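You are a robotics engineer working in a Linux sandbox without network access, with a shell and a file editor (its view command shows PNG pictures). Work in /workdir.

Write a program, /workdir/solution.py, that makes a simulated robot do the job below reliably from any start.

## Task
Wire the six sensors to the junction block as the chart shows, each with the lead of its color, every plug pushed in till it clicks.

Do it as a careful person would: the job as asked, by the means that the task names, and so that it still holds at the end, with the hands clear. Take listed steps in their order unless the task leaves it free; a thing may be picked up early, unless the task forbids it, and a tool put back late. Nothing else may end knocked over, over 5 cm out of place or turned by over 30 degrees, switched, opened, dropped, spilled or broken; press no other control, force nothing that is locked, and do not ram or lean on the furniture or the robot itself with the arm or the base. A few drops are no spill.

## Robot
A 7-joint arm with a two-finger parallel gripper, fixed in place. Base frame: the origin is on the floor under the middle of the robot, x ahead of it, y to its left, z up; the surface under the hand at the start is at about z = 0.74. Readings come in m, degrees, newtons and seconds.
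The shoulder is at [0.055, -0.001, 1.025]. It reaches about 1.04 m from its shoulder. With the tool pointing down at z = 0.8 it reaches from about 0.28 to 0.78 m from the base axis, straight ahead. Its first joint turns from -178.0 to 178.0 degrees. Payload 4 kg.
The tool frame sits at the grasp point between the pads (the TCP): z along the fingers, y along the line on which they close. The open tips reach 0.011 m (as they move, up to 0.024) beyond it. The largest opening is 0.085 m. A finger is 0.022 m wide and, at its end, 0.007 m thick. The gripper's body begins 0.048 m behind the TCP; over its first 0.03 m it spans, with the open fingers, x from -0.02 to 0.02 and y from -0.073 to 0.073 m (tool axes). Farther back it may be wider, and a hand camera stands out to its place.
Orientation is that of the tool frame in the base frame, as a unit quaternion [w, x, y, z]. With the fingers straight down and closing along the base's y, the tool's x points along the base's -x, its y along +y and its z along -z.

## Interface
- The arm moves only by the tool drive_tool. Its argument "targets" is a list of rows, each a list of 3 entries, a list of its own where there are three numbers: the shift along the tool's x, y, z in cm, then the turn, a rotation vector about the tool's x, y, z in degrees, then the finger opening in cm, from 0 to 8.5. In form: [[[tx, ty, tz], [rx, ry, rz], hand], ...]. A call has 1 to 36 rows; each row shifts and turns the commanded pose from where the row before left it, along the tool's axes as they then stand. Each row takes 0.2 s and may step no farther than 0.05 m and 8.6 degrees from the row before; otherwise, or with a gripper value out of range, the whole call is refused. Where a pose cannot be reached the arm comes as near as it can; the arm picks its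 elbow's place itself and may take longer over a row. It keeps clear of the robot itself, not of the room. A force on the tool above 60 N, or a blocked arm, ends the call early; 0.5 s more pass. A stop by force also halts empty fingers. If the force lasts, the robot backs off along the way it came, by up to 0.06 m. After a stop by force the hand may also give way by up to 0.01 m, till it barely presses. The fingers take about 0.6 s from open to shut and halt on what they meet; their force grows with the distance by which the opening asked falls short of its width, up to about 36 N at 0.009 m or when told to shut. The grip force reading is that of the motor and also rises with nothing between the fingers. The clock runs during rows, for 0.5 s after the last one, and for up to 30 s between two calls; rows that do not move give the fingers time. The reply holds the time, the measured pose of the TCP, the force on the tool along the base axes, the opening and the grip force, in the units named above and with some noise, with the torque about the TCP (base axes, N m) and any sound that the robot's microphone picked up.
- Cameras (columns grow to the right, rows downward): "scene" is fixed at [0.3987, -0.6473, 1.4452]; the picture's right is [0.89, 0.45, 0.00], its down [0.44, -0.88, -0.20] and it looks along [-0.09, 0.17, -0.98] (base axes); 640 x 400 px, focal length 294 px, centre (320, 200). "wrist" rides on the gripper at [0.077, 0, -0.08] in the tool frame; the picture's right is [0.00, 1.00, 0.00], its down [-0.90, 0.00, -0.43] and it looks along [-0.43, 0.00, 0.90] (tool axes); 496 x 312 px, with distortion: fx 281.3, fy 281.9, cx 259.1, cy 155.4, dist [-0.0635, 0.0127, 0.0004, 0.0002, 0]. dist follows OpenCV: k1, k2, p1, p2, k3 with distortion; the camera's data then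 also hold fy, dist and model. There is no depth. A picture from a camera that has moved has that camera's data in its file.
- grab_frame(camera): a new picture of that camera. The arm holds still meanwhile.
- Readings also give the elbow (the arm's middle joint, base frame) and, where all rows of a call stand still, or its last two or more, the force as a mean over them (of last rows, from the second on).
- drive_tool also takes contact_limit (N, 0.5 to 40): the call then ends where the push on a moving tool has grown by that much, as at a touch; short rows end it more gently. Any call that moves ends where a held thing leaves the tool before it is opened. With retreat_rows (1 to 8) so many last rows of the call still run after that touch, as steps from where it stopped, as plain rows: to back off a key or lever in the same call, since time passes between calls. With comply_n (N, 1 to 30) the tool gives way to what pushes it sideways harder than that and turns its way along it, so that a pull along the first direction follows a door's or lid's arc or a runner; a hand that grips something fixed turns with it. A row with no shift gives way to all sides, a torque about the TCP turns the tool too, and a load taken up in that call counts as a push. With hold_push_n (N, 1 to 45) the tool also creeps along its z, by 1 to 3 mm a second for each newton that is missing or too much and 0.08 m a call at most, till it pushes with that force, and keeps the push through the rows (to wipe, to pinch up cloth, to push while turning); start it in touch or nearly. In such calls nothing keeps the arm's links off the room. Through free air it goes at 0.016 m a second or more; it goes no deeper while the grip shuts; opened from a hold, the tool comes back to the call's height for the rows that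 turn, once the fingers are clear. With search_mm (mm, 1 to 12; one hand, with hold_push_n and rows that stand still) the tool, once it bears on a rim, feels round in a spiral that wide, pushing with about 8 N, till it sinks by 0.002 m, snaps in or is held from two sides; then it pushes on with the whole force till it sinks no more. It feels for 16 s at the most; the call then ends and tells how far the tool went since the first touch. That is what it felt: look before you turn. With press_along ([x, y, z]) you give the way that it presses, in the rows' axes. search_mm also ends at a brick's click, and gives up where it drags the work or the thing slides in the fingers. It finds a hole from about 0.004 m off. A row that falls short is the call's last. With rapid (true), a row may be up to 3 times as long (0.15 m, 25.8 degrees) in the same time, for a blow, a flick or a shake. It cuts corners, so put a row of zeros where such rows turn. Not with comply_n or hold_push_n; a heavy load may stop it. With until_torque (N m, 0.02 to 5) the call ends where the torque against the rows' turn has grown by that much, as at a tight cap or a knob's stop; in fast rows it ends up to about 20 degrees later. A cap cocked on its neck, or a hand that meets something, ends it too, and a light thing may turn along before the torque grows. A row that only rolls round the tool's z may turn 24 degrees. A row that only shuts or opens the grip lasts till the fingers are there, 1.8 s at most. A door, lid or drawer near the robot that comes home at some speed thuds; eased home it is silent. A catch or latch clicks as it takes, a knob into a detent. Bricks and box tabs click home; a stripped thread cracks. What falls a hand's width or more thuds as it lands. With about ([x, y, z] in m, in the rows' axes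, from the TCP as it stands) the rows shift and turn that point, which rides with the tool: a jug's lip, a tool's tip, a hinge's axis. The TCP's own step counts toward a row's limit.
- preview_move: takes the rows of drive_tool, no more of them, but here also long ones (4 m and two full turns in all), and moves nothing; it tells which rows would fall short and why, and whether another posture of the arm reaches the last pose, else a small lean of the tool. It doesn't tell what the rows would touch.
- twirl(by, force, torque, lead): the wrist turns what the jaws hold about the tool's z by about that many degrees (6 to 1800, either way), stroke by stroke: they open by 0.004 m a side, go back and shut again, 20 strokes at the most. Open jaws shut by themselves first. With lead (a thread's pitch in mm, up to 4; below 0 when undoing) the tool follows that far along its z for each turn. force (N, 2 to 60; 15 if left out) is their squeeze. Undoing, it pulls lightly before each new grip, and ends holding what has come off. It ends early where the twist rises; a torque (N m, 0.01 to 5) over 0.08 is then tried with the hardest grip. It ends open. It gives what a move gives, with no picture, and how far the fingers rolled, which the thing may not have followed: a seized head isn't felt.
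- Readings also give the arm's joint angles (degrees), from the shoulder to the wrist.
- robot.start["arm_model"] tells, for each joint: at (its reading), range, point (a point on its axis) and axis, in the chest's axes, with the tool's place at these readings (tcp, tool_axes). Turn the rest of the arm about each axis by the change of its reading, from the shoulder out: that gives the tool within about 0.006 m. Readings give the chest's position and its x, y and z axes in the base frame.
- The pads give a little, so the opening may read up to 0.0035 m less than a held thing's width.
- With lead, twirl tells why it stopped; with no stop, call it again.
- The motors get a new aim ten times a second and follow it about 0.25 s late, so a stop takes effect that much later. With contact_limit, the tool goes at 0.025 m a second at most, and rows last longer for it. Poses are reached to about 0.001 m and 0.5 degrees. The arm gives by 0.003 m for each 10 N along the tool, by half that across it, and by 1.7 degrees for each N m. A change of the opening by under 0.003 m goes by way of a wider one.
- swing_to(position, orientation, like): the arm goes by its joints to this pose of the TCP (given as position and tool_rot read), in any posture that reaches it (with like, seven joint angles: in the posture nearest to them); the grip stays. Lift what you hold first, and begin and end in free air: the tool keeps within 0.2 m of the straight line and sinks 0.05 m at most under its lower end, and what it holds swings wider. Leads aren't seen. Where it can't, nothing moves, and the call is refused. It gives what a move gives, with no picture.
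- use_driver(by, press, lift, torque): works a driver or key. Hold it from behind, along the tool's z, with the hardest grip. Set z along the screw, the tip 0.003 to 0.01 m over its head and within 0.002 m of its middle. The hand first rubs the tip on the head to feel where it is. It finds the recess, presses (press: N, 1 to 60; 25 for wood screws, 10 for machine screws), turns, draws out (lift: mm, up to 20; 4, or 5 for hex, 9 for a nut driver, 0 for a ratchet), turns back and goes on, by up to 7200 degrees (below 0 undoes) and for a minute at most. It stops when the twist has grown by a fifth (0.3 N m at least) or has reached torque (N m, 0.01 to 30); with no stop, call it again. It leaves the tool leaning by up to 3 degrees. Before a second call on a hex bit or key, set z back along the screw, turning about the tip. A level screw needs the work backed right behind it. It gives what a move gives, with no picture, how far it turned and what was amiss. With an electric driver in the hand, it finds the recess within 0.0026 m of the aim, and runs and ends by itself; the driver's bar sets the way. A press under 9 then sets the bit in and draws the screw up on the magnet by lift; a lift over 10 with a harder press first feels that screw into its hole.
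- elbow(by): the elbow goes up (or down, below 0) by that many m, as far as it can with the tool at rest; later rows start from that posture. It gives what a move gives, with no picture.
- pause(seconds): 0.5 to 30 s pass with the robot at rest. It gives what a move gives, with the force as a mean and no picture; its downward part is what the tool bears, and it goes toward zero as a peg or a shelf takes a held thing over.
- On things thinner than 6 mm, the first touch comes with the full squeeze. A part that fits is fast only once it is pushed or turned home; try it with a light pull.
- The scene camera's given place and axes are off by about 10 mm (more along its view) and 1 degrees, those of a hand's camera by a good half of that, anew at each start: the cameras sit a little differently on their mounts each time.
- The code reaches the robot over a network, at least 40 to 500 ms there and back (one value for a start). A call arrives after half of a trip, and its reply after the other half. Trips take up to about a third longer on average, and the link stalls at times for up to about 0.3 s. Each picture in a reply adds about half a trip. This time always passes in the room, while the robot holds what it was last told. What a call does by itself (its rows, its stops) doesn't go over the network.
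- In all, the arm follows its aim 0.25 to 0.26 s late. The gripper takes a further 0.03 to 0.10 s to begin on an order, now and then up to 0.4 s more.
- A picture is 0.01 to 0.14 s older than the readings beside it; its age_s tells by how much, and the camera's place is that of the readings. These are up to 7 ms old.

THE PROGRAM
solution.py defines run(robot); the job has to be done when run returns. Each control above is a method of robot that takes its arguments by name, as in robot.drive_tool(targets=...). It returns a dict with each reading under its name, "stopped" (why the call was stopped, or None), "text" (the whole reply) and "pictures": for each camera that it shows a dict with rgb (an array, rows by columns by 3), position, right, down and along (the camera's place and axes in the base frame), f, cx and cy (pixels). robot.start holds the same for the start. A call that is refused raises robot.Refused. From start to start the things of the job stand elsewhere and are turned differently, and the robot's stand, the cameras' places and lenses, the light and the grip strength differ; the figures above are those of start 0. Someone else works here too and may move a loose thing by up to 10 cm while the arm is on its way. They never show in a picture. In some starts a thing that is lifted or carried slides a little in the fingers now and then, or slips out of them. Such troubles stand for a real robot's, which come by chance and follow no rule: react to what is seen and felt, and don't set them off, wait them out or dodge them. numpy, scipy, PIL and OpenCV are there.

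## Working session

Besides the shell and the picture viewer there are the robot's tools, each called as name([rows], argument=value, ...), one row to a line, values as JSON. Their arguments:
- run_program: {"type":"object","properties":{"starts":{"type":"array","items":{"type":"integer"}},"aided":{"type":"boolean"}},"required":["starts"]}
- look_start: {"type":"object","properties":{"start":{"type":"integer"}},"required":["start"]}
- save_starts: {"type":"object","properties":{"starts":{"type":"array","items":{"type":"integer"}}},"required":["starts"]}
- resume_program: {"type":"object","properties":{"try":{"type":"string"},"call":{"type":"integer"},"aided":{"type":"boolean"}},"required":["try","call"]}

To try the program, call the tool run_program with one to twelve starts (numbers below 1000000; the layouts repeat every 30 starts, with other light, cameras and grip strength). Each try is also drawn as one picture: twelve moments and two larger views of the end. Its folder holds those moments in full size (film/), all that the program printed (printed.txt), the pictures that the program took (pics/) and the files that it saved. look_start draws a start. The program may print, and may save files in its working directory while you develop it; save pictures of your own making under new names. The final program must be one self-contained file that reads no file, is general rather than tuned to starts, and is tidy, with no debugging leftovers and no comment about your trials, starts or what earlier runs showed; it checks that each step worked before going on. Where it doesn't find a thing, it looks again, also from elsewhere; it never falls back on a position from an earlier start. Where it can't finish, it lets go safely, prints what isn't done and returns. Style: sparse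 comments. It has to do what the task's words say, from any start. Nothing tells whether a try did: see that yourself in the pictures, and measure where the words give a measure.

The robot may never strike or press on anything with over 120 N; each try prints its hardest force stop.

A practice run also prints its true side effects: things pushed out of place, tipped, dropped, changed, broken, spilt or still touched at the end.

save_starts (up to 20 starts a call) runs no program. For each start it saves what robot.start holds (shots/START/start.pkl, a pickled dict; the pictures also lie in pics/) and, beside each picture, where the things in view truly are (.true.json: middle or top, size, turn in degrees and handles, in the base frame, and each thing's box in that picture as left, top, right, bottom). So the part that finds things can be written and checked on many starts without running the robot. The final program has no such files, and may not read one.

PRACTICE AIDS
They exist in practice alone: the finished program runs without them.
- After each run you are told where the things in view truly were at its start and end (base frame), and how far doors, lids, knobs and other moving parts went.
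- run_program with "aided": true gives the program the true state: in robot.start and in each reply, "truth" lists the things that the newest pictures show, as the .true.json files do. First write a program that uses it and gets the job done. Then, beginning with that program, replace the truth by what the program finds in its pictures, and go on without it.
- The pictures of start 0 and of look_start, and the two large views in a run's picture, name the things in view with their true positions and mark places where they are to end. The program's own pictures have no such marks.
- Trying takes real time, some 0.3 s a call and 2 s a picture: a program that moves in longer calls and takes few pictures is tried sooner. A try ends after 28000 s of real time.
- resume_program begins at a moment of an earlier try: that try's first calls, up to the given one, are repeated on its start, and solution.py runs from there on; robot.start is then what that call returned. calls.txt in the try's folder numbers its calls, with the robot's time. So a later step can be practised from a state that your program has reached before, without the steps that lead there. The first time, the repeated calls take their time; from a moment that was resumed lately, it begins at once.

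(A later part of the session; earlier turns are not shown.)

run_program(starts=[2,7,16], aided=true)

```text
start 2: the program ran to its end; ended at 359 s after 131 calls; force stops 0; side effects: cw blue lead a on the floor; cw blue lead b on the floor; cw white lead a is still touched; picture: runs/021_start2/film.png
truly, at the start (base frame, m): yellow lead middle [0.484, -0.331, 0.785]; yellow plug middle [0.582, -0.364, 0.747], turned -104.0 degrees; yellow plug middle [0.571, -0.408, 0.748], turned -104.0 degrees; green lead middle [0.414, 0.453, 0.743]; green plug middle [0.548, 0.457, 0.747], turned -98.0 degrees; green plug middle [0.542, 0.412, 0.747], turned -98.0 degrees; orange lead middle [0.384, -0.585, 0.743]; orange plug middle [0.515, -0.612, 0.747], turned -111.0 degrees; orange plug middle [0.499, -0.654, 0.747], turned -111.0 degrees; blue lead middle [0.59, 0.225, 0.743]; blue plug middle [0.724, 0.211, 0.747], turned -106.0 degrees; blue plug middle [0.712, 0.167, 0.747], turned -106.0 degrees; red lead middle [0.616, 0.361, 0.743]; red plug middle [0.75, 0.333, 0.747], turned -124.0 degrees; red plug middle [0.725, 0.296, 0.747], turned -124.0 degrees; white lead middle [0.457, -0.5, 0.743]
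truly, at the end (base frame, m): yellow lead middle [0.5, -0.35, 0.775]; yellow plug middle [0.593, -0.411, 0.748], turned -115.0 degrees; yellow plug middle [0.575, -0.443, 0.748], turned -113.0 degrees; green lead middle [0.414, 0.453, 0.743]; green plug middle [0.548, 0.457, 0.747], turned -98.0 degrees; green plug middle [0.542, 0.412, 0.747], turned -98.0 degrees; orange lead middle [0.447, -0.522, 0.743]; red lead middle [0.616, 0.361, 0.743]; red plug middle [0.75, 0.333, 0.747], turned -124.0 degrees; red plug middle [0.725, 0.296, 0.747], turned -124.0 degrees; white lead middle [0.385, 0.181, 0.883]; white plug middle [0.415, 0.147, 1.052], turned -90.0 degrees; white plug middle [0.529, 0.245, 0.748], turned -158.0 degrees
twin outward A ? ? ?
twin outward B ? ? ?
twin outward C ? ? ?
twin inward  A ? ? ?
twin inward  B (0.32 0.06 -156) (0.29 0.12 175) (0.29 0.08 156)
twin inward  C (0.36 -0.10 -21) (0.41 -0.02 -48) (0.34 0.07 -169)
Not wired: the yellow, green, orange, blue, red, white lead
cpu 5 views 4  271.8  []

start 7: the program ran to its end; ended at 349 s after 132 calls; force stops 0; side effects: cw blue lead a is still touched; picture: runs/021_start7/film.png
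truly, at the start (base frame, m): yellow lead middle [0.53, -0.368, 0.743]; yellow plug middle [0.663, -0.34, 0.747], turned -93.0 degrees; yellow plug middle [0.661, -0.385, 0.747], turned -93.0 degrees; green lead middle [0.379, 0.429, 0.745]; green plug middle [0.494, 0.5, 0.747], turned -68.0 degrees; green plug middle [0.509, 0.457, 0.749], turned -67.0 degrees; orange lead middle [0.618, -0.541, 0.743]; blue lead middle [0.555, 0.291, 0.743]; blue plug middle [0.687, 0.269, 0.747], turned -109.0 degrees; blue plug middle [0.672, 0.226, 0.747], turned -109.0 degrees; red lead middle [0.472, 0.42, 0.743]; red plug middle [0.608, 0.431, 0.747], turned -93.0 degrees; red plug middle [0.599, 0.387, 0.747], turned -90.0 degrees; white lead middle [0.519, -0.5, 0.743]; white plug middle [0.65, -0.473, 0.747], turned -88.0 degrees; white plug middle [0.652, -0.518, 0.747], turned -88.0 degrees
truly, at the end (base frame, m): yellow lead middle [0.57, -0.404, 0.743]; yellow plug middle [0.71, -0.38, 0.748], turned -73.0 degrees; green lead middle [0.393, 0.447, 0.745]; green plug middle [0.518, 0.52, 0.747], turned -70.0 degrees; green plug middle [0.517, 0.454, 0.75], turned -66.0 degrees; orange lead middle [0.614, -0.582, 0.743]; blue lead middle [0.371, -0.374, 0.874]; blue plug middle [0.417, -0.303, 1.048], turned -90.0 degrees; blue plug middle [0.429, -0.539, 0.748], turned 111.0 degrees; red lead middle [0.488, 0.413, 0.743]; red plug middle [0.617, 0.431, 0.747], turned -95.0 degrees; red plug middle [0.623, 0.39, 0.747], turned -91.0 degrees; white lead middle [0.628, -0.501, 0.743]; white plug middle [0.76, -0.449, 0.747], turned -82.0 degrees; white plug middle [0.756, -0.566, 0.747], turned -105.0 degrees
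twin inward  A (0.23 -0.03 38) (0.45 -0.06 -136) (0.47 -0.04 -159)
twin inward  B (0.46 -0.02 6) (0.30 0.07 161) (0.53 -0.03 -132)
twin inward  C (0.45 -0.04 -127) (0.42 -0.08 33) (0.49 -0.10 32)
twin outward A (0.37 0.13 103) (0.51 -0.00 153) (0.47 0.02 24)
twin outward B (0.40 0.02 48) (0.49 0.03 54) (0.51 0.04 38)
twin outward C (0.15 -0.21 90) (0.41 -0.03 37) (0.49 -0.04 34)
Not wired: the yellow, green, orange, blue, red, white lead
cpu 5 views 4   33.1  []

start 16: the program ran to its end; ended at 344 s after 131 calls; force stops 0; side effects: cw orange lead a is still touched; picture: runs/021_start16/film.png
truly, at the start (base frame, m): yellow lead middle [0.593, -0.226, 0.745]; yellow plug middle [0.689, -0.132, 0.748], turned -56.0 degrees; yellow plug middle [0.714, -0.169, 0.748], turned -56.0 degrees; green lead middle [0.365, 0.628, 0.743]; green plug middle [0.493, 0.668, 0.747], turned -82.0 degrees; green plug middle [0.499, 0.623, 0.747], turned -82.0 degrees; orange lead middle [0.539, -0.44, 0.743]; orange plug middle [0.67, -0.413, 0.747], turned -88.0 degrees; orange plug middle [0.672, -0.458, 0.747], turned -88.0 degrees; blue lead middle [0.468, 0.399, 0.743]; blue plug middle [0.576, 0.451, 0.747], turned -54.0 degrees; blue plug middle [0.602, 0.415, 0.747], turned -54.0 degrees; red lead middle [0.61, 0.563, 0.743]; white lead middle [0.611, -0.202, 0.744]; white plug middle [0.734, -0.254, 0.747], turned -122.0 degrees; white plug middle [0.712, -0.292, 0.747], turned -121.0 degrees
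truly, at the end (base frame, m): yellow lead middle [0.6, -0.227, 0.745]; yellow plug middle [0.694, -0.132, 0.748], turned -53.0 degrees; yellow plug middle [0.719, -0.167, 0.748], turned -52.0 degrees; green lead middle [0.365, 0.628, 0.743]; green plug middle [0.493, 0.668, 0.747], turned -82.0 degrees; green plug middle [0.499, 0.623, 0.747], turned -82.0 degrees; orange lead middle [0.372, 0.387, 0.883]; orange plug middle [0.419, 0.35, 1.051], turned -90.0 degrees; orange plug middle [0.501, 0.466, 0.748], turned -155.0 degrees; blue lead middle [0.496, 0.415, 0.743]; blue plug middle [0.596, 0.482, 0.747], turned -45.0 degrees; blue plug middle [0.615, 0.478, 0.747], turned -34.0 degrees; red lead middle [0.613, 0.561, 0.743]; white lead middle [0.618, -0.204, 0.744]; white plug middle [0.741, -0.254, 0.747], turned -122.0 degrees; white plug middle [0.717, -0.297, 0.747], turned -125.0 degrees
twin outward A (0.35 -0.00 45) (0.42 0.03 37) (0.32 -0.02 -10)
twin outward B (0.37 0.03 39) (0.41 -0.03 35) (0.48 -0.02 32)
twin outward C (0.39 -0.06 57) (0.41 -0.07 46) (0.54 -0.01 43)
twin inward  A (0.33 0.09 -158) (0.33 0.06 60) (0.44 0.02 -60)
twin inward  B (0.34 0.03 -145) (0.38 -0.01 -61) (0.43 0.04 -106)
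twin inward  C (0.34 0.05 -139) (0.40 0.00 -55) (0.37 0.03 -69)
Not wired: the yellow, green, orange, blue, red, white lead
cpu 5 views 4   30.0  []
```

View /workdir/runs/021_start2/film.png

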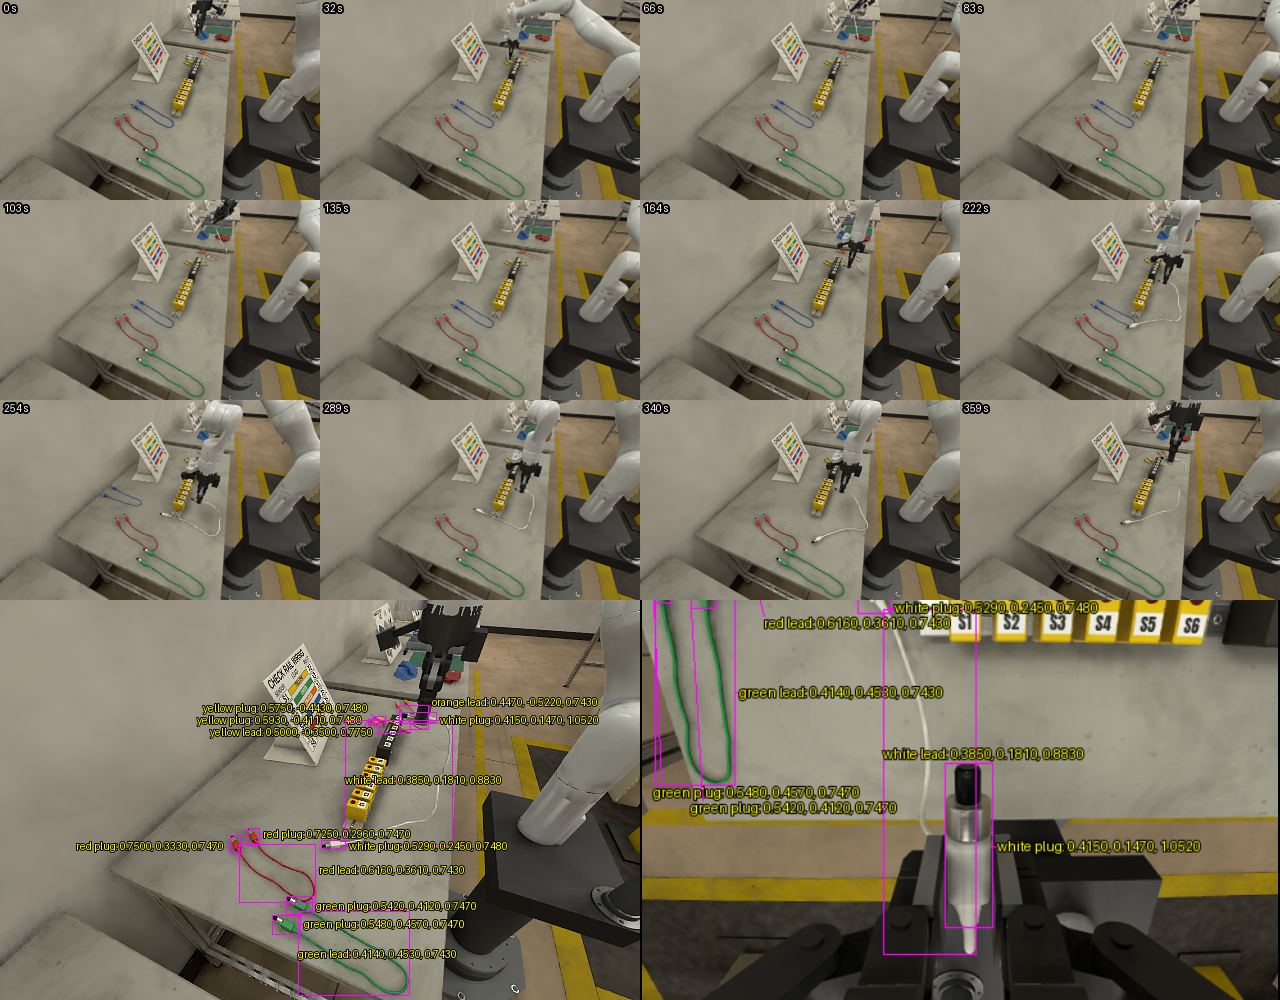

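```bash
cd /workdir; cat runs/021_start2/log.txt | cut -c1-200 | tail -8; sed -n 1,400p runs/021_start2/calls.txt | awk '{printf "%s:%s%s ",$1,$2,($4=="grab_frame"?"G":"")}' | cut -c1-1400
```

```text
  14.8 scan white[0.361, 0.105, 0.007] y6 p0 b0.89 n0.69; white[0.406, 0.111, 0.007] y7 p0 b0.89 n0.72; yellow[0.306, 0.092, 0.007] y-13 p0 b0.95 n0.72; yellow[0.262, 0.102, 0.007] y-14 p0 b0.92 n0.72
  20.8    view 2 sight/_work/run [-39, 51, -8, 58, 7, 72, 38]
  23.6    view 3 sight/_work/run [-43, 66, -7, 30, 7, 84, 46]
  23.6  sight white[0.361, 0.105, 0.007] y7 p0 b0.91 n0.87
  23.6  take white[0.361, 0.105, 0.007] y7 p0 b0.91 n0.87 flip1 tilt0 roll0 op0.026 cost0.0 direct
  32.2  took 0.0149 c[0.5, 0.0, 18.5] pitch0.1 yaw-0.0 off [-0.6  0.2 -0.1]
 266.0      drive {} stop=None heard=thud F=[0.0, 0.7, -0.7] w=0.0147 j= 
 271.8      drive {} stop=None heard=thud F=[0.9, 0.7, -0.3] w=0.0147 j= 
1:1.5 2:10.1 3:11.1 4:11.3G 5:13.8 6:14.8 7:15.1G 8:19.8 9:20.8 10:21.0G 11:22.6 12:23.6 13:23.9G 14:26.1 15:27.3 16:29.7 17:30.9 18:32.2 19:35.9 20:40.7 21:41.9 22:43.9 23:45.3 24:49.0 25:55.0 26:55.3G 27:59.0 28:61.2 29:62.6 30:66.4 31:72.1 32:72.5G 33:76.0 34:78.0 35:79.4 36:83.2 37:88.3 38:88.6G 39:94.3 40:96.4 41:97.8 42:102.7 43:108.4 44:108.7G 45:112.4 46:114.4 47:115.7 48:120.9 49:126.5 50:126.8G 51:132.9 52:134.9 53:136.2 54:141.2 55:146.4 56:146.7G 57:150.0 58:152.0 59:153.4 60:157.8 61:163.4 62:163.6G 63:167.3 64:169.3 65:170.7 66:175.1 67:179.9 68:180.1G 69:183.6 70:185.8 71:187.2 72:191.6 73:196.4 74:196.6G 75:204.7 76:207.1 77:208.2 78:210.3 79:211.8 80:215.6 81:221.6 82:221.9G 83:225.5 84:227.5 85:228.9 86:232.6 87:238.2 88:238.4G 89:241.9 90:243.9 91:245.2 92:249.0 93:254.2 94:254.4G 95:257.6 96:259.7 97:261.0 98:266.0 99:271.8 100:272.0G 101:275.7 102:277.7 103:279.0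 104:284.0 105:289.1 106:289.4G 107:292.9 108:294.9 109:296.4 110:301.4 111:306.6 112:306.8G 113:310.1 114:312.1 115:313.5 116:317.9 117:323.5 118:323.7G 119:327.4 120:329.4 121:330.8 122:335.1 123:339.9 124:340.2G 125:343.6 126:345.6 127:347.0 128:351.3 129:356.2 130:356.4G 131:358.5 
```

```bash
cd /workdir; ls; ls dev runs; wc -l dev/p*.py; cat dev/build.sh; cat dev/p1_base.py
```

```text
dev
mont.py
pics
runs
shots
solution.py
start0
tmp
dev:
build.sh
e1.py
e2.py
e3.py
e4.py
e5.py
e6.py
e7.py
e8.py
e9.py
env.py
lg.py
lib0.py
m1.py
m2.py
m3.py
m4.py
m5.py
mkfast.py
mont.py
p1_base.py
p2_view.py
p3_rail.py
p4_chart.py
p5_plug.py
p6_bench.py
p7_hand.py
p8_job.py
show.py
sub.py
t1.py
t2.py
t3.py
t4.py
t5.py
t6.py
t7.py
t8.py
t9.py
wrap.py
x_fast.py
x_lay.py
x_short.py

runs:
002_start1
004_start0
005_start0
005_start1
005_start11
005_start15
005_start19
005_start21
005_start22
005_start25
005_start26
005_start28
005_start4
005_start8
006_start0
007_start0
008_start0
009_start0
010_start0
011_start0
013_start22
014_start16
014_start19
014_start2
014_start25
014_start4
014_start7
015_start0
016_start0
018_start2
019_start16
019_start2
019_start25
019_start7
020_start16
020_start2
020_start25
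021_start16
021_start2
021_start7
  255 dev/p1_base.py
  159 dev/p2_view.py
  163 dev/p3_rail.py
   93 dev/p4_chart.py
  165 dev/p5_plug.py
   94 dev/p6_bench.py
  209 dev/p7_hand.py
  402 dev/p8_job.py
 1540 total
#!/bin/sh
cd /workdir
cat dev/p[1-8]_*.py > solution.py
[ "$1" = final ] || cat dev/wrap.py $1 >> solution.py
python3 -c "exec(open('solution.py').read())" && wc -l solution.py
"""Wires six sensors to a junction block as the chart behind them shows."""
from itertools import combinations, product

import cv2
import numpy as np
from scipy import ndimage
from scipy.optimize import least_squares, linear_sum_assignment, minimize
from scipy.spatial import ConvexHull, cKDTree
from scipy.spatial.transform import Rotation

UP = np.array([0.0, 0.0, 1.0])
rad = np.radians


class Trouble(Exception):
    """A step that did not work."""


# ---------------------------------------------------------------- geometry

def unit(v):
    v = np.asarray(v, float)
    return v / np.linalg.norm(v)


def heading(yaw):
    return np.array([np.cos(yaw), np.sin(yaw), 0.0])


def bearing(v):
    return float(np.arctan2(v[1], v[0]))


def wrap(angle):
    return (angle + np.pi) % (2 * np.pi) - np.pi


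def turn(rotvec):
    return cv2.Rodrigues(np.asarray(rotvec, float))[0]


def rotvec(matrix):
    return Rotation.from_matrix(matrix).as_rotvec()


def tool_axes(yaw, tilt=0.0):
    """Fingers down and leaning by tilt toward yaw, the camera on that side."""
    z = np.sin(tilt) * heading(yaw) - np.cos(tilt) * UP
    x = np.cos(tilt) * heading(yaw) + np.sin(tilt) * UP
    return np.column_stack([x, np.cross(z, x), z])


def box(origin, across, along, xs, ys, zs):
    return np.array([origin + x * across + y * along + z * UP for x, y, z in product(xs, ys, zs)])


class Solid:
    """A convex thing to keep clear of; `looks` names the tints it may be mistaken for."""

    def __init__(self, corners, looks=()):
        self.corners, self.looks = corners, looks
        self.planes = ConvexHull(corners).equations

    def distance(self, points):
        return (points @ self.planes[:, :3].T + self.planes[:, 3]).max(-1)


def climb(score, steps):
    """The offsets from zero at which score is highest, and its value there."""
    steps = np.array(steps, float)
    x = np.zeros(len(steps))
    for size in (1.0, 0.4):
        simplex = x + size * np.vstack([np.zeros(len(x)), np.eye(len(x))])
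        result = minimize(lambda y: -score(y * steps), x, method="Nelder-Mead",
                          options=dict(initial_simplex=simplex, xatol=0.04, fatol=np.inf, maxfev=60 * len(x)))
        x = result.x
    return x * steps, -result.fun


# --------------------------------------------------------------------- arm

FINGER_TIP = 0.0243   # beyond the TCP, when nearly shut


def finger(opening, side):
    """Four corners at each of five cross-sections of a finger, from its tip back, in tool axes."""
    gap, back = opening / 2, 0.0133 * (opening / 0.085) ** 3
    sections = [(0.011, gap, gap + 0.0075, FINGER_TIP - back), (0.012, gap, gap + 0.013, 0.013 - back),
                (0.014, gap, gap + 0.016, -0.005 - back), (0.02, gap - 0.005, gap + 0.033, -0.027 - back),
                (0.02, 0.0, 0.066 + 0.15 * gap, -0.068 - back)]
    return np.array([[(a * x, side * y, z) for a in (-1, 1) for y in (inner, outer)] for x, inner, outer, z in sections])


def hand_balls(opening):
    """Middles (tool axes) and radii of balls that cover the fingers, the cameras and the wrist."""
    ends = np.array([finger(opening, side) for side in (-1, 1)])
    fingers = np.concatenate([(ends[:, :-1] * s + ends[:, 1:] * (1 - s)).reshape(-1, 3) for s in (0, 0.33, 0.67, 1)])
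    rest = np.array([(0, 0, -z, 0.043) for z in np.arange(0.1, 0.32, 0.035)]
                    + [(0.05, 0, -0.1, 0.022), (0.085, 0, -0.093, 0.026), (-0.055, 0, -0.13, 0.025),
                       (0.06, -0.03, -0.18, 0.028), (0.06, 0.03, -0.18, 0.028)])
    return np.vstack([fingers, rest[:, :3]]), np.concatenate([np.zeros(len(fingers)), rest[:, 3]])


def cylindrical(p, R):
    """A pose as bearing, radius, height, yaw against the bearing, and lean."""
    side = bearing(p)
    R = turn(-side * UP) @ R
    hinge = np.cross(-UP, R[:, 2])
    lean = hinge * np.arccos(np.clip(-R[2, 2], -1, 1)) / max(np.linalg.norm(hinge), 1e-9)
    return np.array([side, np.hypot(p[0], p[1]), p[2], bearing(turn(-lean) @ R[:, 0]), lean[0], lean[1]])


def route(stops):
    """Poses from stop to stop that go round the robot and keep the last joint off its limit."""
    poses = []
    for start, goal in zip(stops, stops[1:]):
        a, b = cylindrical(*start), cylindrical(*goal)
        n = int(max(np.linalg.norm(goal[0] - start[0]) / 0.035, np.abs(b - a)[3:].max() / 0.11)) + 1
        for side, r, z, yaw, *lean in np.linspace(a, b, n + 1)[1:]:
            poses.append((r * heading(side) + z * UP, turn(side * UP) @ turn([*lean, 0]) @ tool_axes(yaw)))
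    return poses


class Kinematics:
    def __init__(self, start):
        model = start["arm_model"]
        chest = np.array(start["chest position"])
        frame = np.array(start["chest axes"]).T
        self.at = rad(model["at"])
        self.low, self.high = rad(model["range"]).T
        self.points = np.array(model["point"]) @ frame.T + chest
        self.axes = np.array([unit(frame @ a) for a in model["axis"]])
        self.tcp = frame @ model["tcp"] + chest
        self.tool = Rotation.from_matrix(frame @ np.array(model["tool_axes"]).T).as_matrix()

    def forward(self, q):
        R, t = np.eye(3), np.zeros(3)
        points, axes = [], []
        for point, axis, angle in zip(self.points, self.axes, q - self.at):
            points.append(R @ point + t)
            axes.append(R @ axis)
            R = R @ turn(axis * angle)
            t = points[-1] - R @ point
        p = R @ self.tcp + t
        axes = np.array(axes)
        return p, R @ self.tool, np.hstack([np.cross(axes, p - np.array(points)), axes]).T, points

    def solve(self, p, R, margin=rad(4)):
        """Joint angles with the elbow up that reach the pose, or None."""
        side = bearing(p - 0.3 * R[:, 2])
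        q = np.array([side, 0.7, 0.0, 1.5, 0.0, 0.6, wrap(bearing(R[:, 1]) + np.pi / 2 - side)])
        low, high = self.low + margin, self.high - margin
        low[3] = max(low[3], rad(18))
        weights = np.array([1.0, 1.0, 0.3, 1.0, 0.5, 1.0, 1.0])
        for _ in range(60):
            at, axes, J, _ = self.forward(q)
            error = np.concatenate([p - at, 0.3 * rotvec(R @ axes.T)])
            if np.linalg.norm(error) < 5e-4:
                return q
            J[3:] *= 0.3
            free = weights.copy()
            for _ in range(2):
                step = free * (J.T @ np.linalg.solve((J * free) @ J.T + 1e-4 * np.eye(6), error))
                free[((q <= low) & (step < 0)) | ((q >= high) & (step > 0))] = 0
            q = np.clip(q + step * min(1.0, 0.4 / max(np.abs(step).max(), 1e-9)), low, high)
        return None

    def forearm(self, q):
        points = self.forward(q)[3]
        return np.linspace(points[3], points[5], 8)

    def near(self, p, R):
        """The pose itself or else one in reach that leans outward or lies nearer."""
        outward = heading(bearing(p))
        for lean, nearer in sorted(product(range(0, 61, 15), (0, 0.05, 0.1, 0.15)), key=lambda x: x[0] + 500 * x[1]):
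            pose = p - nearer * outward, turn(rad(lean) * np.cross(outward, UP)) @ R
            if self.solve(*pose) is not None:
                return pose
        return p, R


class Arm:
    """Drives the tool to poses in the base frame."""

    def __init__(self, robot):
        self.robot = robot
        self.kinematics = Kinematics(robot.start)
        self.sounds = []
        self.read(robot.start)
        self.opening = min(0.085, self.width)

    def read(self, reply):
        self.reply = reply
        self.position = np.array(reply["position"], float)
        w, x, y, z = reply["tool_rot"]
        self.axes = Rotation.from_quat([x, y, z, w]).as_matrix()
        self.force = np.array(reply.get("mean force", reply["contact_force"]), float)
        self.width, self.joints = reply["width"], rad(reply["joint angles"])
        if reply.get("heard"):
            self.sounds.append(str(reply["heard"]))
        return reply

    def drive(self, rows, rest=0, **options):
        """Runs rows of (shift, turn); tells whether all of them ran."""
        rows = [[(100 * np.asarray(shift)).tolist(), np.degrees(spin).tolist(), 100 * self.opening]
                for shift, spin in list(rows) + [(np.zeros(3), np.zeros(3))] * rest]
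        for i in range(0, len(rows), 36):
            reply = self.read(self.robot.drive_tool(targets=rows[i:i + 36], **options))
            if reply["stopped"] or "out of reach" in reply["text"]:
                return False
        return True

    def follow(self, poses, step=0.04, swivel=8.0, **options):
        rows, p0, R0 = [], self.position, self.axes
        for p, R in poses:
            spin = rotvec(R0.T @ R)
            n = int(max(np.linalg.norm(p - p0) / step, np.degrees(np.linalg.norm(spin)) / swivel)) + 1
            rows += [((R0 @ turn(spin * i / n)).T @ (p - p0) / n, spin / n) for i in range(n)]
            p0, R0 = p, R
        return self.drive(rows, **options)

    def move(self, p, R=None, **options):
        return self.follow([(p, self.axes if R is None else R)], **options)

    def shift(self, by, step=0.04, **options):
        n = int(np.linalg.norm(by) / step) + 1
        return self.drive([(self.axes.T @ by / n, np.zeros(3))] * n, **options)

    def miss(self, p, R):
        return np.linalg.norm(p - self.position), np.degrees(np.linalg.norm(rotvec(R @ self.axes.T)))

    def settle(self, p, R, within=0.0005, tries=4):
        """Corrects the pose till the readings agree with it."""
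        for _ in range(tries):
            off, askew = self.miss(p, R)
            if off < within and askew < 0.5:
                break
            self.move(p, R if askew > 0.4 else self.axes, step=0.02, rest=1)
        off, askew = self.miss(p, R)
        return off < 0.003 and askew < 2

    def grip(self, opening):
        self.opening = opening
        self.drive([], rest=2)

    def swing(self, p, R):
        q = self.kinematics.solve(p, R)
        if q is None:
            return False
        x, y, z, w = Rotation.from_matrix(R).as_quat().tolist()
        try:
            self.read(self.robot.swing_to(position=p.tolist(), orientation=[w, x, y, z], like=np.degrees(q).tolist()))
        except self.robot.Refused:
            return False
        return self.miss(p, R)[0] < 0.01
```

```bash
cd /workdir; cat dev/p7_hand.py
```

```text
# -------------------------------------------------------------------- hand

ASTRIDE = 0.026     # opening on the way to a plug
HELD_AT = 0.0185    # a plug's axis beyond the TCP
CABLE = 0.006
ALOFT = TABLE_Z + 0.33
STYLES = sorted((abs(tilt) / 30 + (tilt < 0) / 2 + abs(roll) / 9 + (opening < ASTRIDE) / 2 + (flip < 0),
                 flip, rad(tilt), rad(roll), opening)
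                for flip, tilt, roll, opening in product((1, -1), range(-30, 41, 10), (0, -9, 9, -16, 16), (ASTRIDE, 0.021)))


class Grasp:
    """The open hand astride a plug, its tips no lower than floor."""

    def __init__(self, plug, style, floor):
        self.plug, self.style = plug, style
        self.cost, flip, tilt, roll, self.opening = style
        x, z = flip * plug.axis, -plug.above
        self.R = R = np.column_stack([x, np.cross(z, x), z]) @ turn([roll, 0, 0]) @ turn([0, tilt, 0])
        self.up = unit(UP - R[2, 1] * R[:, 1])
        p = plug.centre - HELD_AT * R[:, 2]
        lowest = min((p + finger(self.opening, side)[0] @ R.T)[:, 2].min() for side in (-1, 1))
        self.p = p + self.up * max(0.0, floor - lowest) / self.up[2]
        self.above = self.p - 0.09 * R[:, 2]
        self.direct = False

    def sweep(self):
        ways = [-s * self.R[:, 2] for s in (0, 0.015, 0.03, 0.05, 0.09)] + [s * self.up for s in (0.02, 0.05, 0.1)]
        return [(self.p + way, self.R) for way in ways]


def in_hand(plug, p, R):
    """The plug in the tool's axes once the pads have squared it up."""
    return Plug(plug.colour, (plug.centre - p) @ R * [1, 0, 1], plug.axis @ R * [1, 0, 1], -UP)


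def tool_for(held, centre, axis):
    """The tool pose that puts the held plug there, level."""
    goal = Plug(held.colour, centre, axis)
    R = np.column_stack([goal.axis, goal.aside, goal.above]) @ np.array([held.axis, held.aside, held.above])
    return centre - R @ held.centre, R


class Hand:
    """Moves about the bench, looks, and takes and lays down plugs."""

    def __init__(self, robot):
        self.robot, self.arm = robot, Arm(robot)
        self.kinematics = self.arm.kinematics
        self.mount = np.zeros(6)
        self.bench = None
        self.held = None

    def obstacles(self):
        return self.bench.solids() if self.bench else []

    def room(self, poses, opening, solids=None):
        """For each pose, how far the hand is from the solids."""
        middles, radii = hand_balls(opening)
        points = np.array([p + middles @ R.T for p, R in poses])
        gaps = [(solid.distance(points) - radii).min(1) for solid in (self.obstacles() if solids is None else solids)]
        return np.min(gaps + [np.ones(len(poses))], 0)

    def reaches(self, p, R):
        q = self.kinematics.solve(p, R)
        return q is not None and all(solid.distance(self.kinematics.forearm(q)).min() > 0.065 for solid in self.obstacles())

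    def free(self, p, R, margin=0.015):
        return self.room([(p, R)], self.arm.opening)[0] > margin and self.reaches(p, R)

    def way_to(self, p, R):
        """Poses that lead to a pose, over whatever stands between."""
        near, opening = self.kinematics.near, max(self.arm.opening, self.arm.width)
        ends = [(self.arm.position, self.arm.axes), (p, R)]
        needed = min(0.03, *self.room(ends, opening)) - 0.003
        lowest = TABLE_Z + (0.18 if np.linalg.norm((p - ends[0][0])[:2]) > 0.13 else 0.09)
        for level in np.arange(lowest, TABLE_Z + 0.46, 0.06):
            raised = [near(q + (level - q[2]) * UP, axes) for q, axes in ends if q[2] < level]
            poses = route([ends[0], *raised, ends[1]])
            if self.room(poses, opening).min() >= needed:
                return [near(*pose) for pose in poses[:-1]] + [(p, R)]
        raise Trouble("no free way")

    def swing_over(self, p, R):
        """Goes by the joints, which also sets the elbow right, if that way is free."""
        q = self.kinematics.solve(p, R)
        if q is None:
            return False
        poses = [self.kinematics.forward(between)[:2] for between in np.linspace(self.arm.joints, q, 16)]
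        return self.room(poses, 0.085).min() > 0.03 and min(at[2] for at, _ in poses) > TABLE_Z + 0.2 and self.arm.swing(p, R)

    def travel(self, p, R):
        arm = self.arm
        if p[2] > ALOFT - 0.06 or (arm.position[2] > ALOFT - 0.06 and np.linalg.norm((p - arm.position)[:2]) > 0.2):
            self.rise(ALOFT - 0.05)
            if self.swing_over(*self.kinematics.near(p + max(0.0, ALOFT - 0.05 - p[2]) * UP, R)) and arm.miss(p, R)[0] < 0.005:
                return
        if not arm.follow(self.way_to(p, R)) or arm.miss(p, R)[0] > 0.01:
            raise Trouble("the arm did not get there")

    def rise(self, level=ALOFT):
        arm = self.arm
        if arm.position[2] < level - 0.01:
            poses = route([(arm.position, arm.axes), (arm.position + (level - arm.position[2]) * UP, arm.axes)])
            arm.follow([self.kinematics.near(*pose) for pose in poses])

    def carry(self, stops, guard=10.0, step=0.02):
        """Takes what is held through the stops; with a guard, it halts at a pull of that many newtons."""
        arm, near = self.arm, self.kinematics.near
        poses = route([(arm.position, arm.axes)] + [near(*stop) for stop in stops])
        options = dict(contact_limit=guard) if guard else {}
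        if not arm.follow([near(*pose) for pose in poses], step=step, swivel=5.0, **options):
            raise Trouble("the lead caught or slipped")

    def look(self, solids=None):
        self.arm.drive([], rest=1 if abs(self.arm.width - self.arm.opening) < 0.005 or self.held else 3)
        picture = self.robot.grab_frame(camera="wrist")["pictures"]["wrist"]
        view = View(picture, self.arm.position, self.mount, self.arm.width)
        view.sort_colours(self.obstacles() if solids is None else solids)
        return view

    def look_at(self, point, distance, yaw=None, tilts=(25, 35, 15, 45, 55), solids=None):
        self.arm.opening = 0.085
        for farther, tilt in product((0, 0.08, 0.16), tilts):
            pose = pose_to_see(point, bearing(point) if yaw is None else yaw, rad(tilt), distance + farther)
            if self.free(*pose):
                try:
                    self.travel(*pose)
                    return self.look(solids)
                except Trouble:
                    self.rise()
        return None

    def sight(self, grasp):
        """The plug as two close views show it, the second from straight above the grasp."""
        expected, R = grasp.plug, grasp.R
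        self.arm.opening = grasp.opening
        aside = unit(R[:, 1] * [1, 1, 0])
        shifts = [s * aside + h * UP for s, h in product((0.1, -0.1), (0.03, 0.08))] + [0.05 * UP - 0.07 * R[:, 0], 0.1 * UP]
        stands = [next((grasp.above + shift for shift in shifts if self.free(grasp.above + shift, R)), grasp.above), grasp.above]
        views, plugs = [], []
        for stand in stands:
            self.travel(stand, R)
            views.append(self.look())
            seen = [plug for plug in plugs_in(views[-1], expected.colour, expected.centre, 0.1) if plug.axis @ expected.axis > 0.9]
            plugs.append(min(seen, key=lambda plug: np.linalg.norm(plug.centre - expected.centre), default=None))
        if plugs[1] is None or np.linalg.norm(plugs[1].centre - expected.centre) > 0.025:
            raise Trouble("the plug is not where it was")
        plug = locate(*plugs, views) if plugs[0] else None
        return (plug or plugs[1]).inspect(views[1])

    def close_on(self, p, R, way, widths):
        """Comes down against `way` onto a pose and grips a thing of such a width; gives the pose it gripped in."""
        arm = self.arm
        opening = arm.opening
        if arm.miss(p + 0.09 * way, R)[0] > 0.015:
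            self.travel(p + 0.07 * way, R)
        arm.settle(p + 0.03 * way, R, 0.001)
        if arm.shift(p - arm.position, step=0.004, contact_limit=6):
            arm.settle(p, R, 0.0007, tries=1)
        elif np.linalg.norm(arm.position - p) < CABLE + 0.001:
            arm.shift(0.0015 * way)
        else:
            arm.shift(0.08 * way)
            raise Trouble("something is in the fingers' way")
        for _ in range(2):
            pose = arm.position, arm.axes
            arm.grip(0.0)
            if widths[0] < arm.width < widths[1]:
                return pose
            too_wide = arm.width > widths[0]
            arm.grip(opening)
            if not too_wide:
                break
            arm.shift(0.005 * way)   # above a cable that lies alongside
        arm.shift(0.08 * way)
        raise Trouble("the fingers missed")

    def take(self, grasp):
        self.arm.opening = grasp.opening
        self.held = in_hand(grasp.plug, *self.close_on(grasp.p, grasp.R, -grasp.R[:, 2], (0.012, 0.0175)))

    def holds(self):
        return self.held is not None and self.arm.width > 0.011

    def release(self, opening=0.024):
        self.held = None
        self.arm.grip(opening)
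        self.rise(self.arm.position[2] + 0.1)

    def refit_held(self):
        """Looks at the plug in the fingers, in case it has slid."""
        arm, colour = self.arm, self.held.colour
        view = self.look(self.bench.fixtures())
        view.clear[colour] *= colour != "white"   # its body lies in the hand's shadow
        view.maps[colour] = ramp(view.maps[colour], 0.05, 0.4) * view.clear[colour]
        expected = self.held.carried(arm.position, arm.axes)
        steps = dict(along=0.002, aside=0.001, above=0.001, yaw=0.03, pitch=0.08)
        leeway = dict(along=0.004, aside=0.001, above=0.001, yaw=0.02, pitch=0.05)
        for along in (0, -0.008, 0.008):
            plug = fit_plug(expected.moved(along=along), [view], steps, leeway)
            if plug.nose > 0.6:
                break
        if not self.holds() or plug.nose < 0.6:
            raise Trouble("the plug does not sit well in the fingers")
        local = plug.carried(-arm.position @ arm.axes, arm.axes.T)
        self.held = Plug(plug.colour, local.centre, local.axis, -UP)
```

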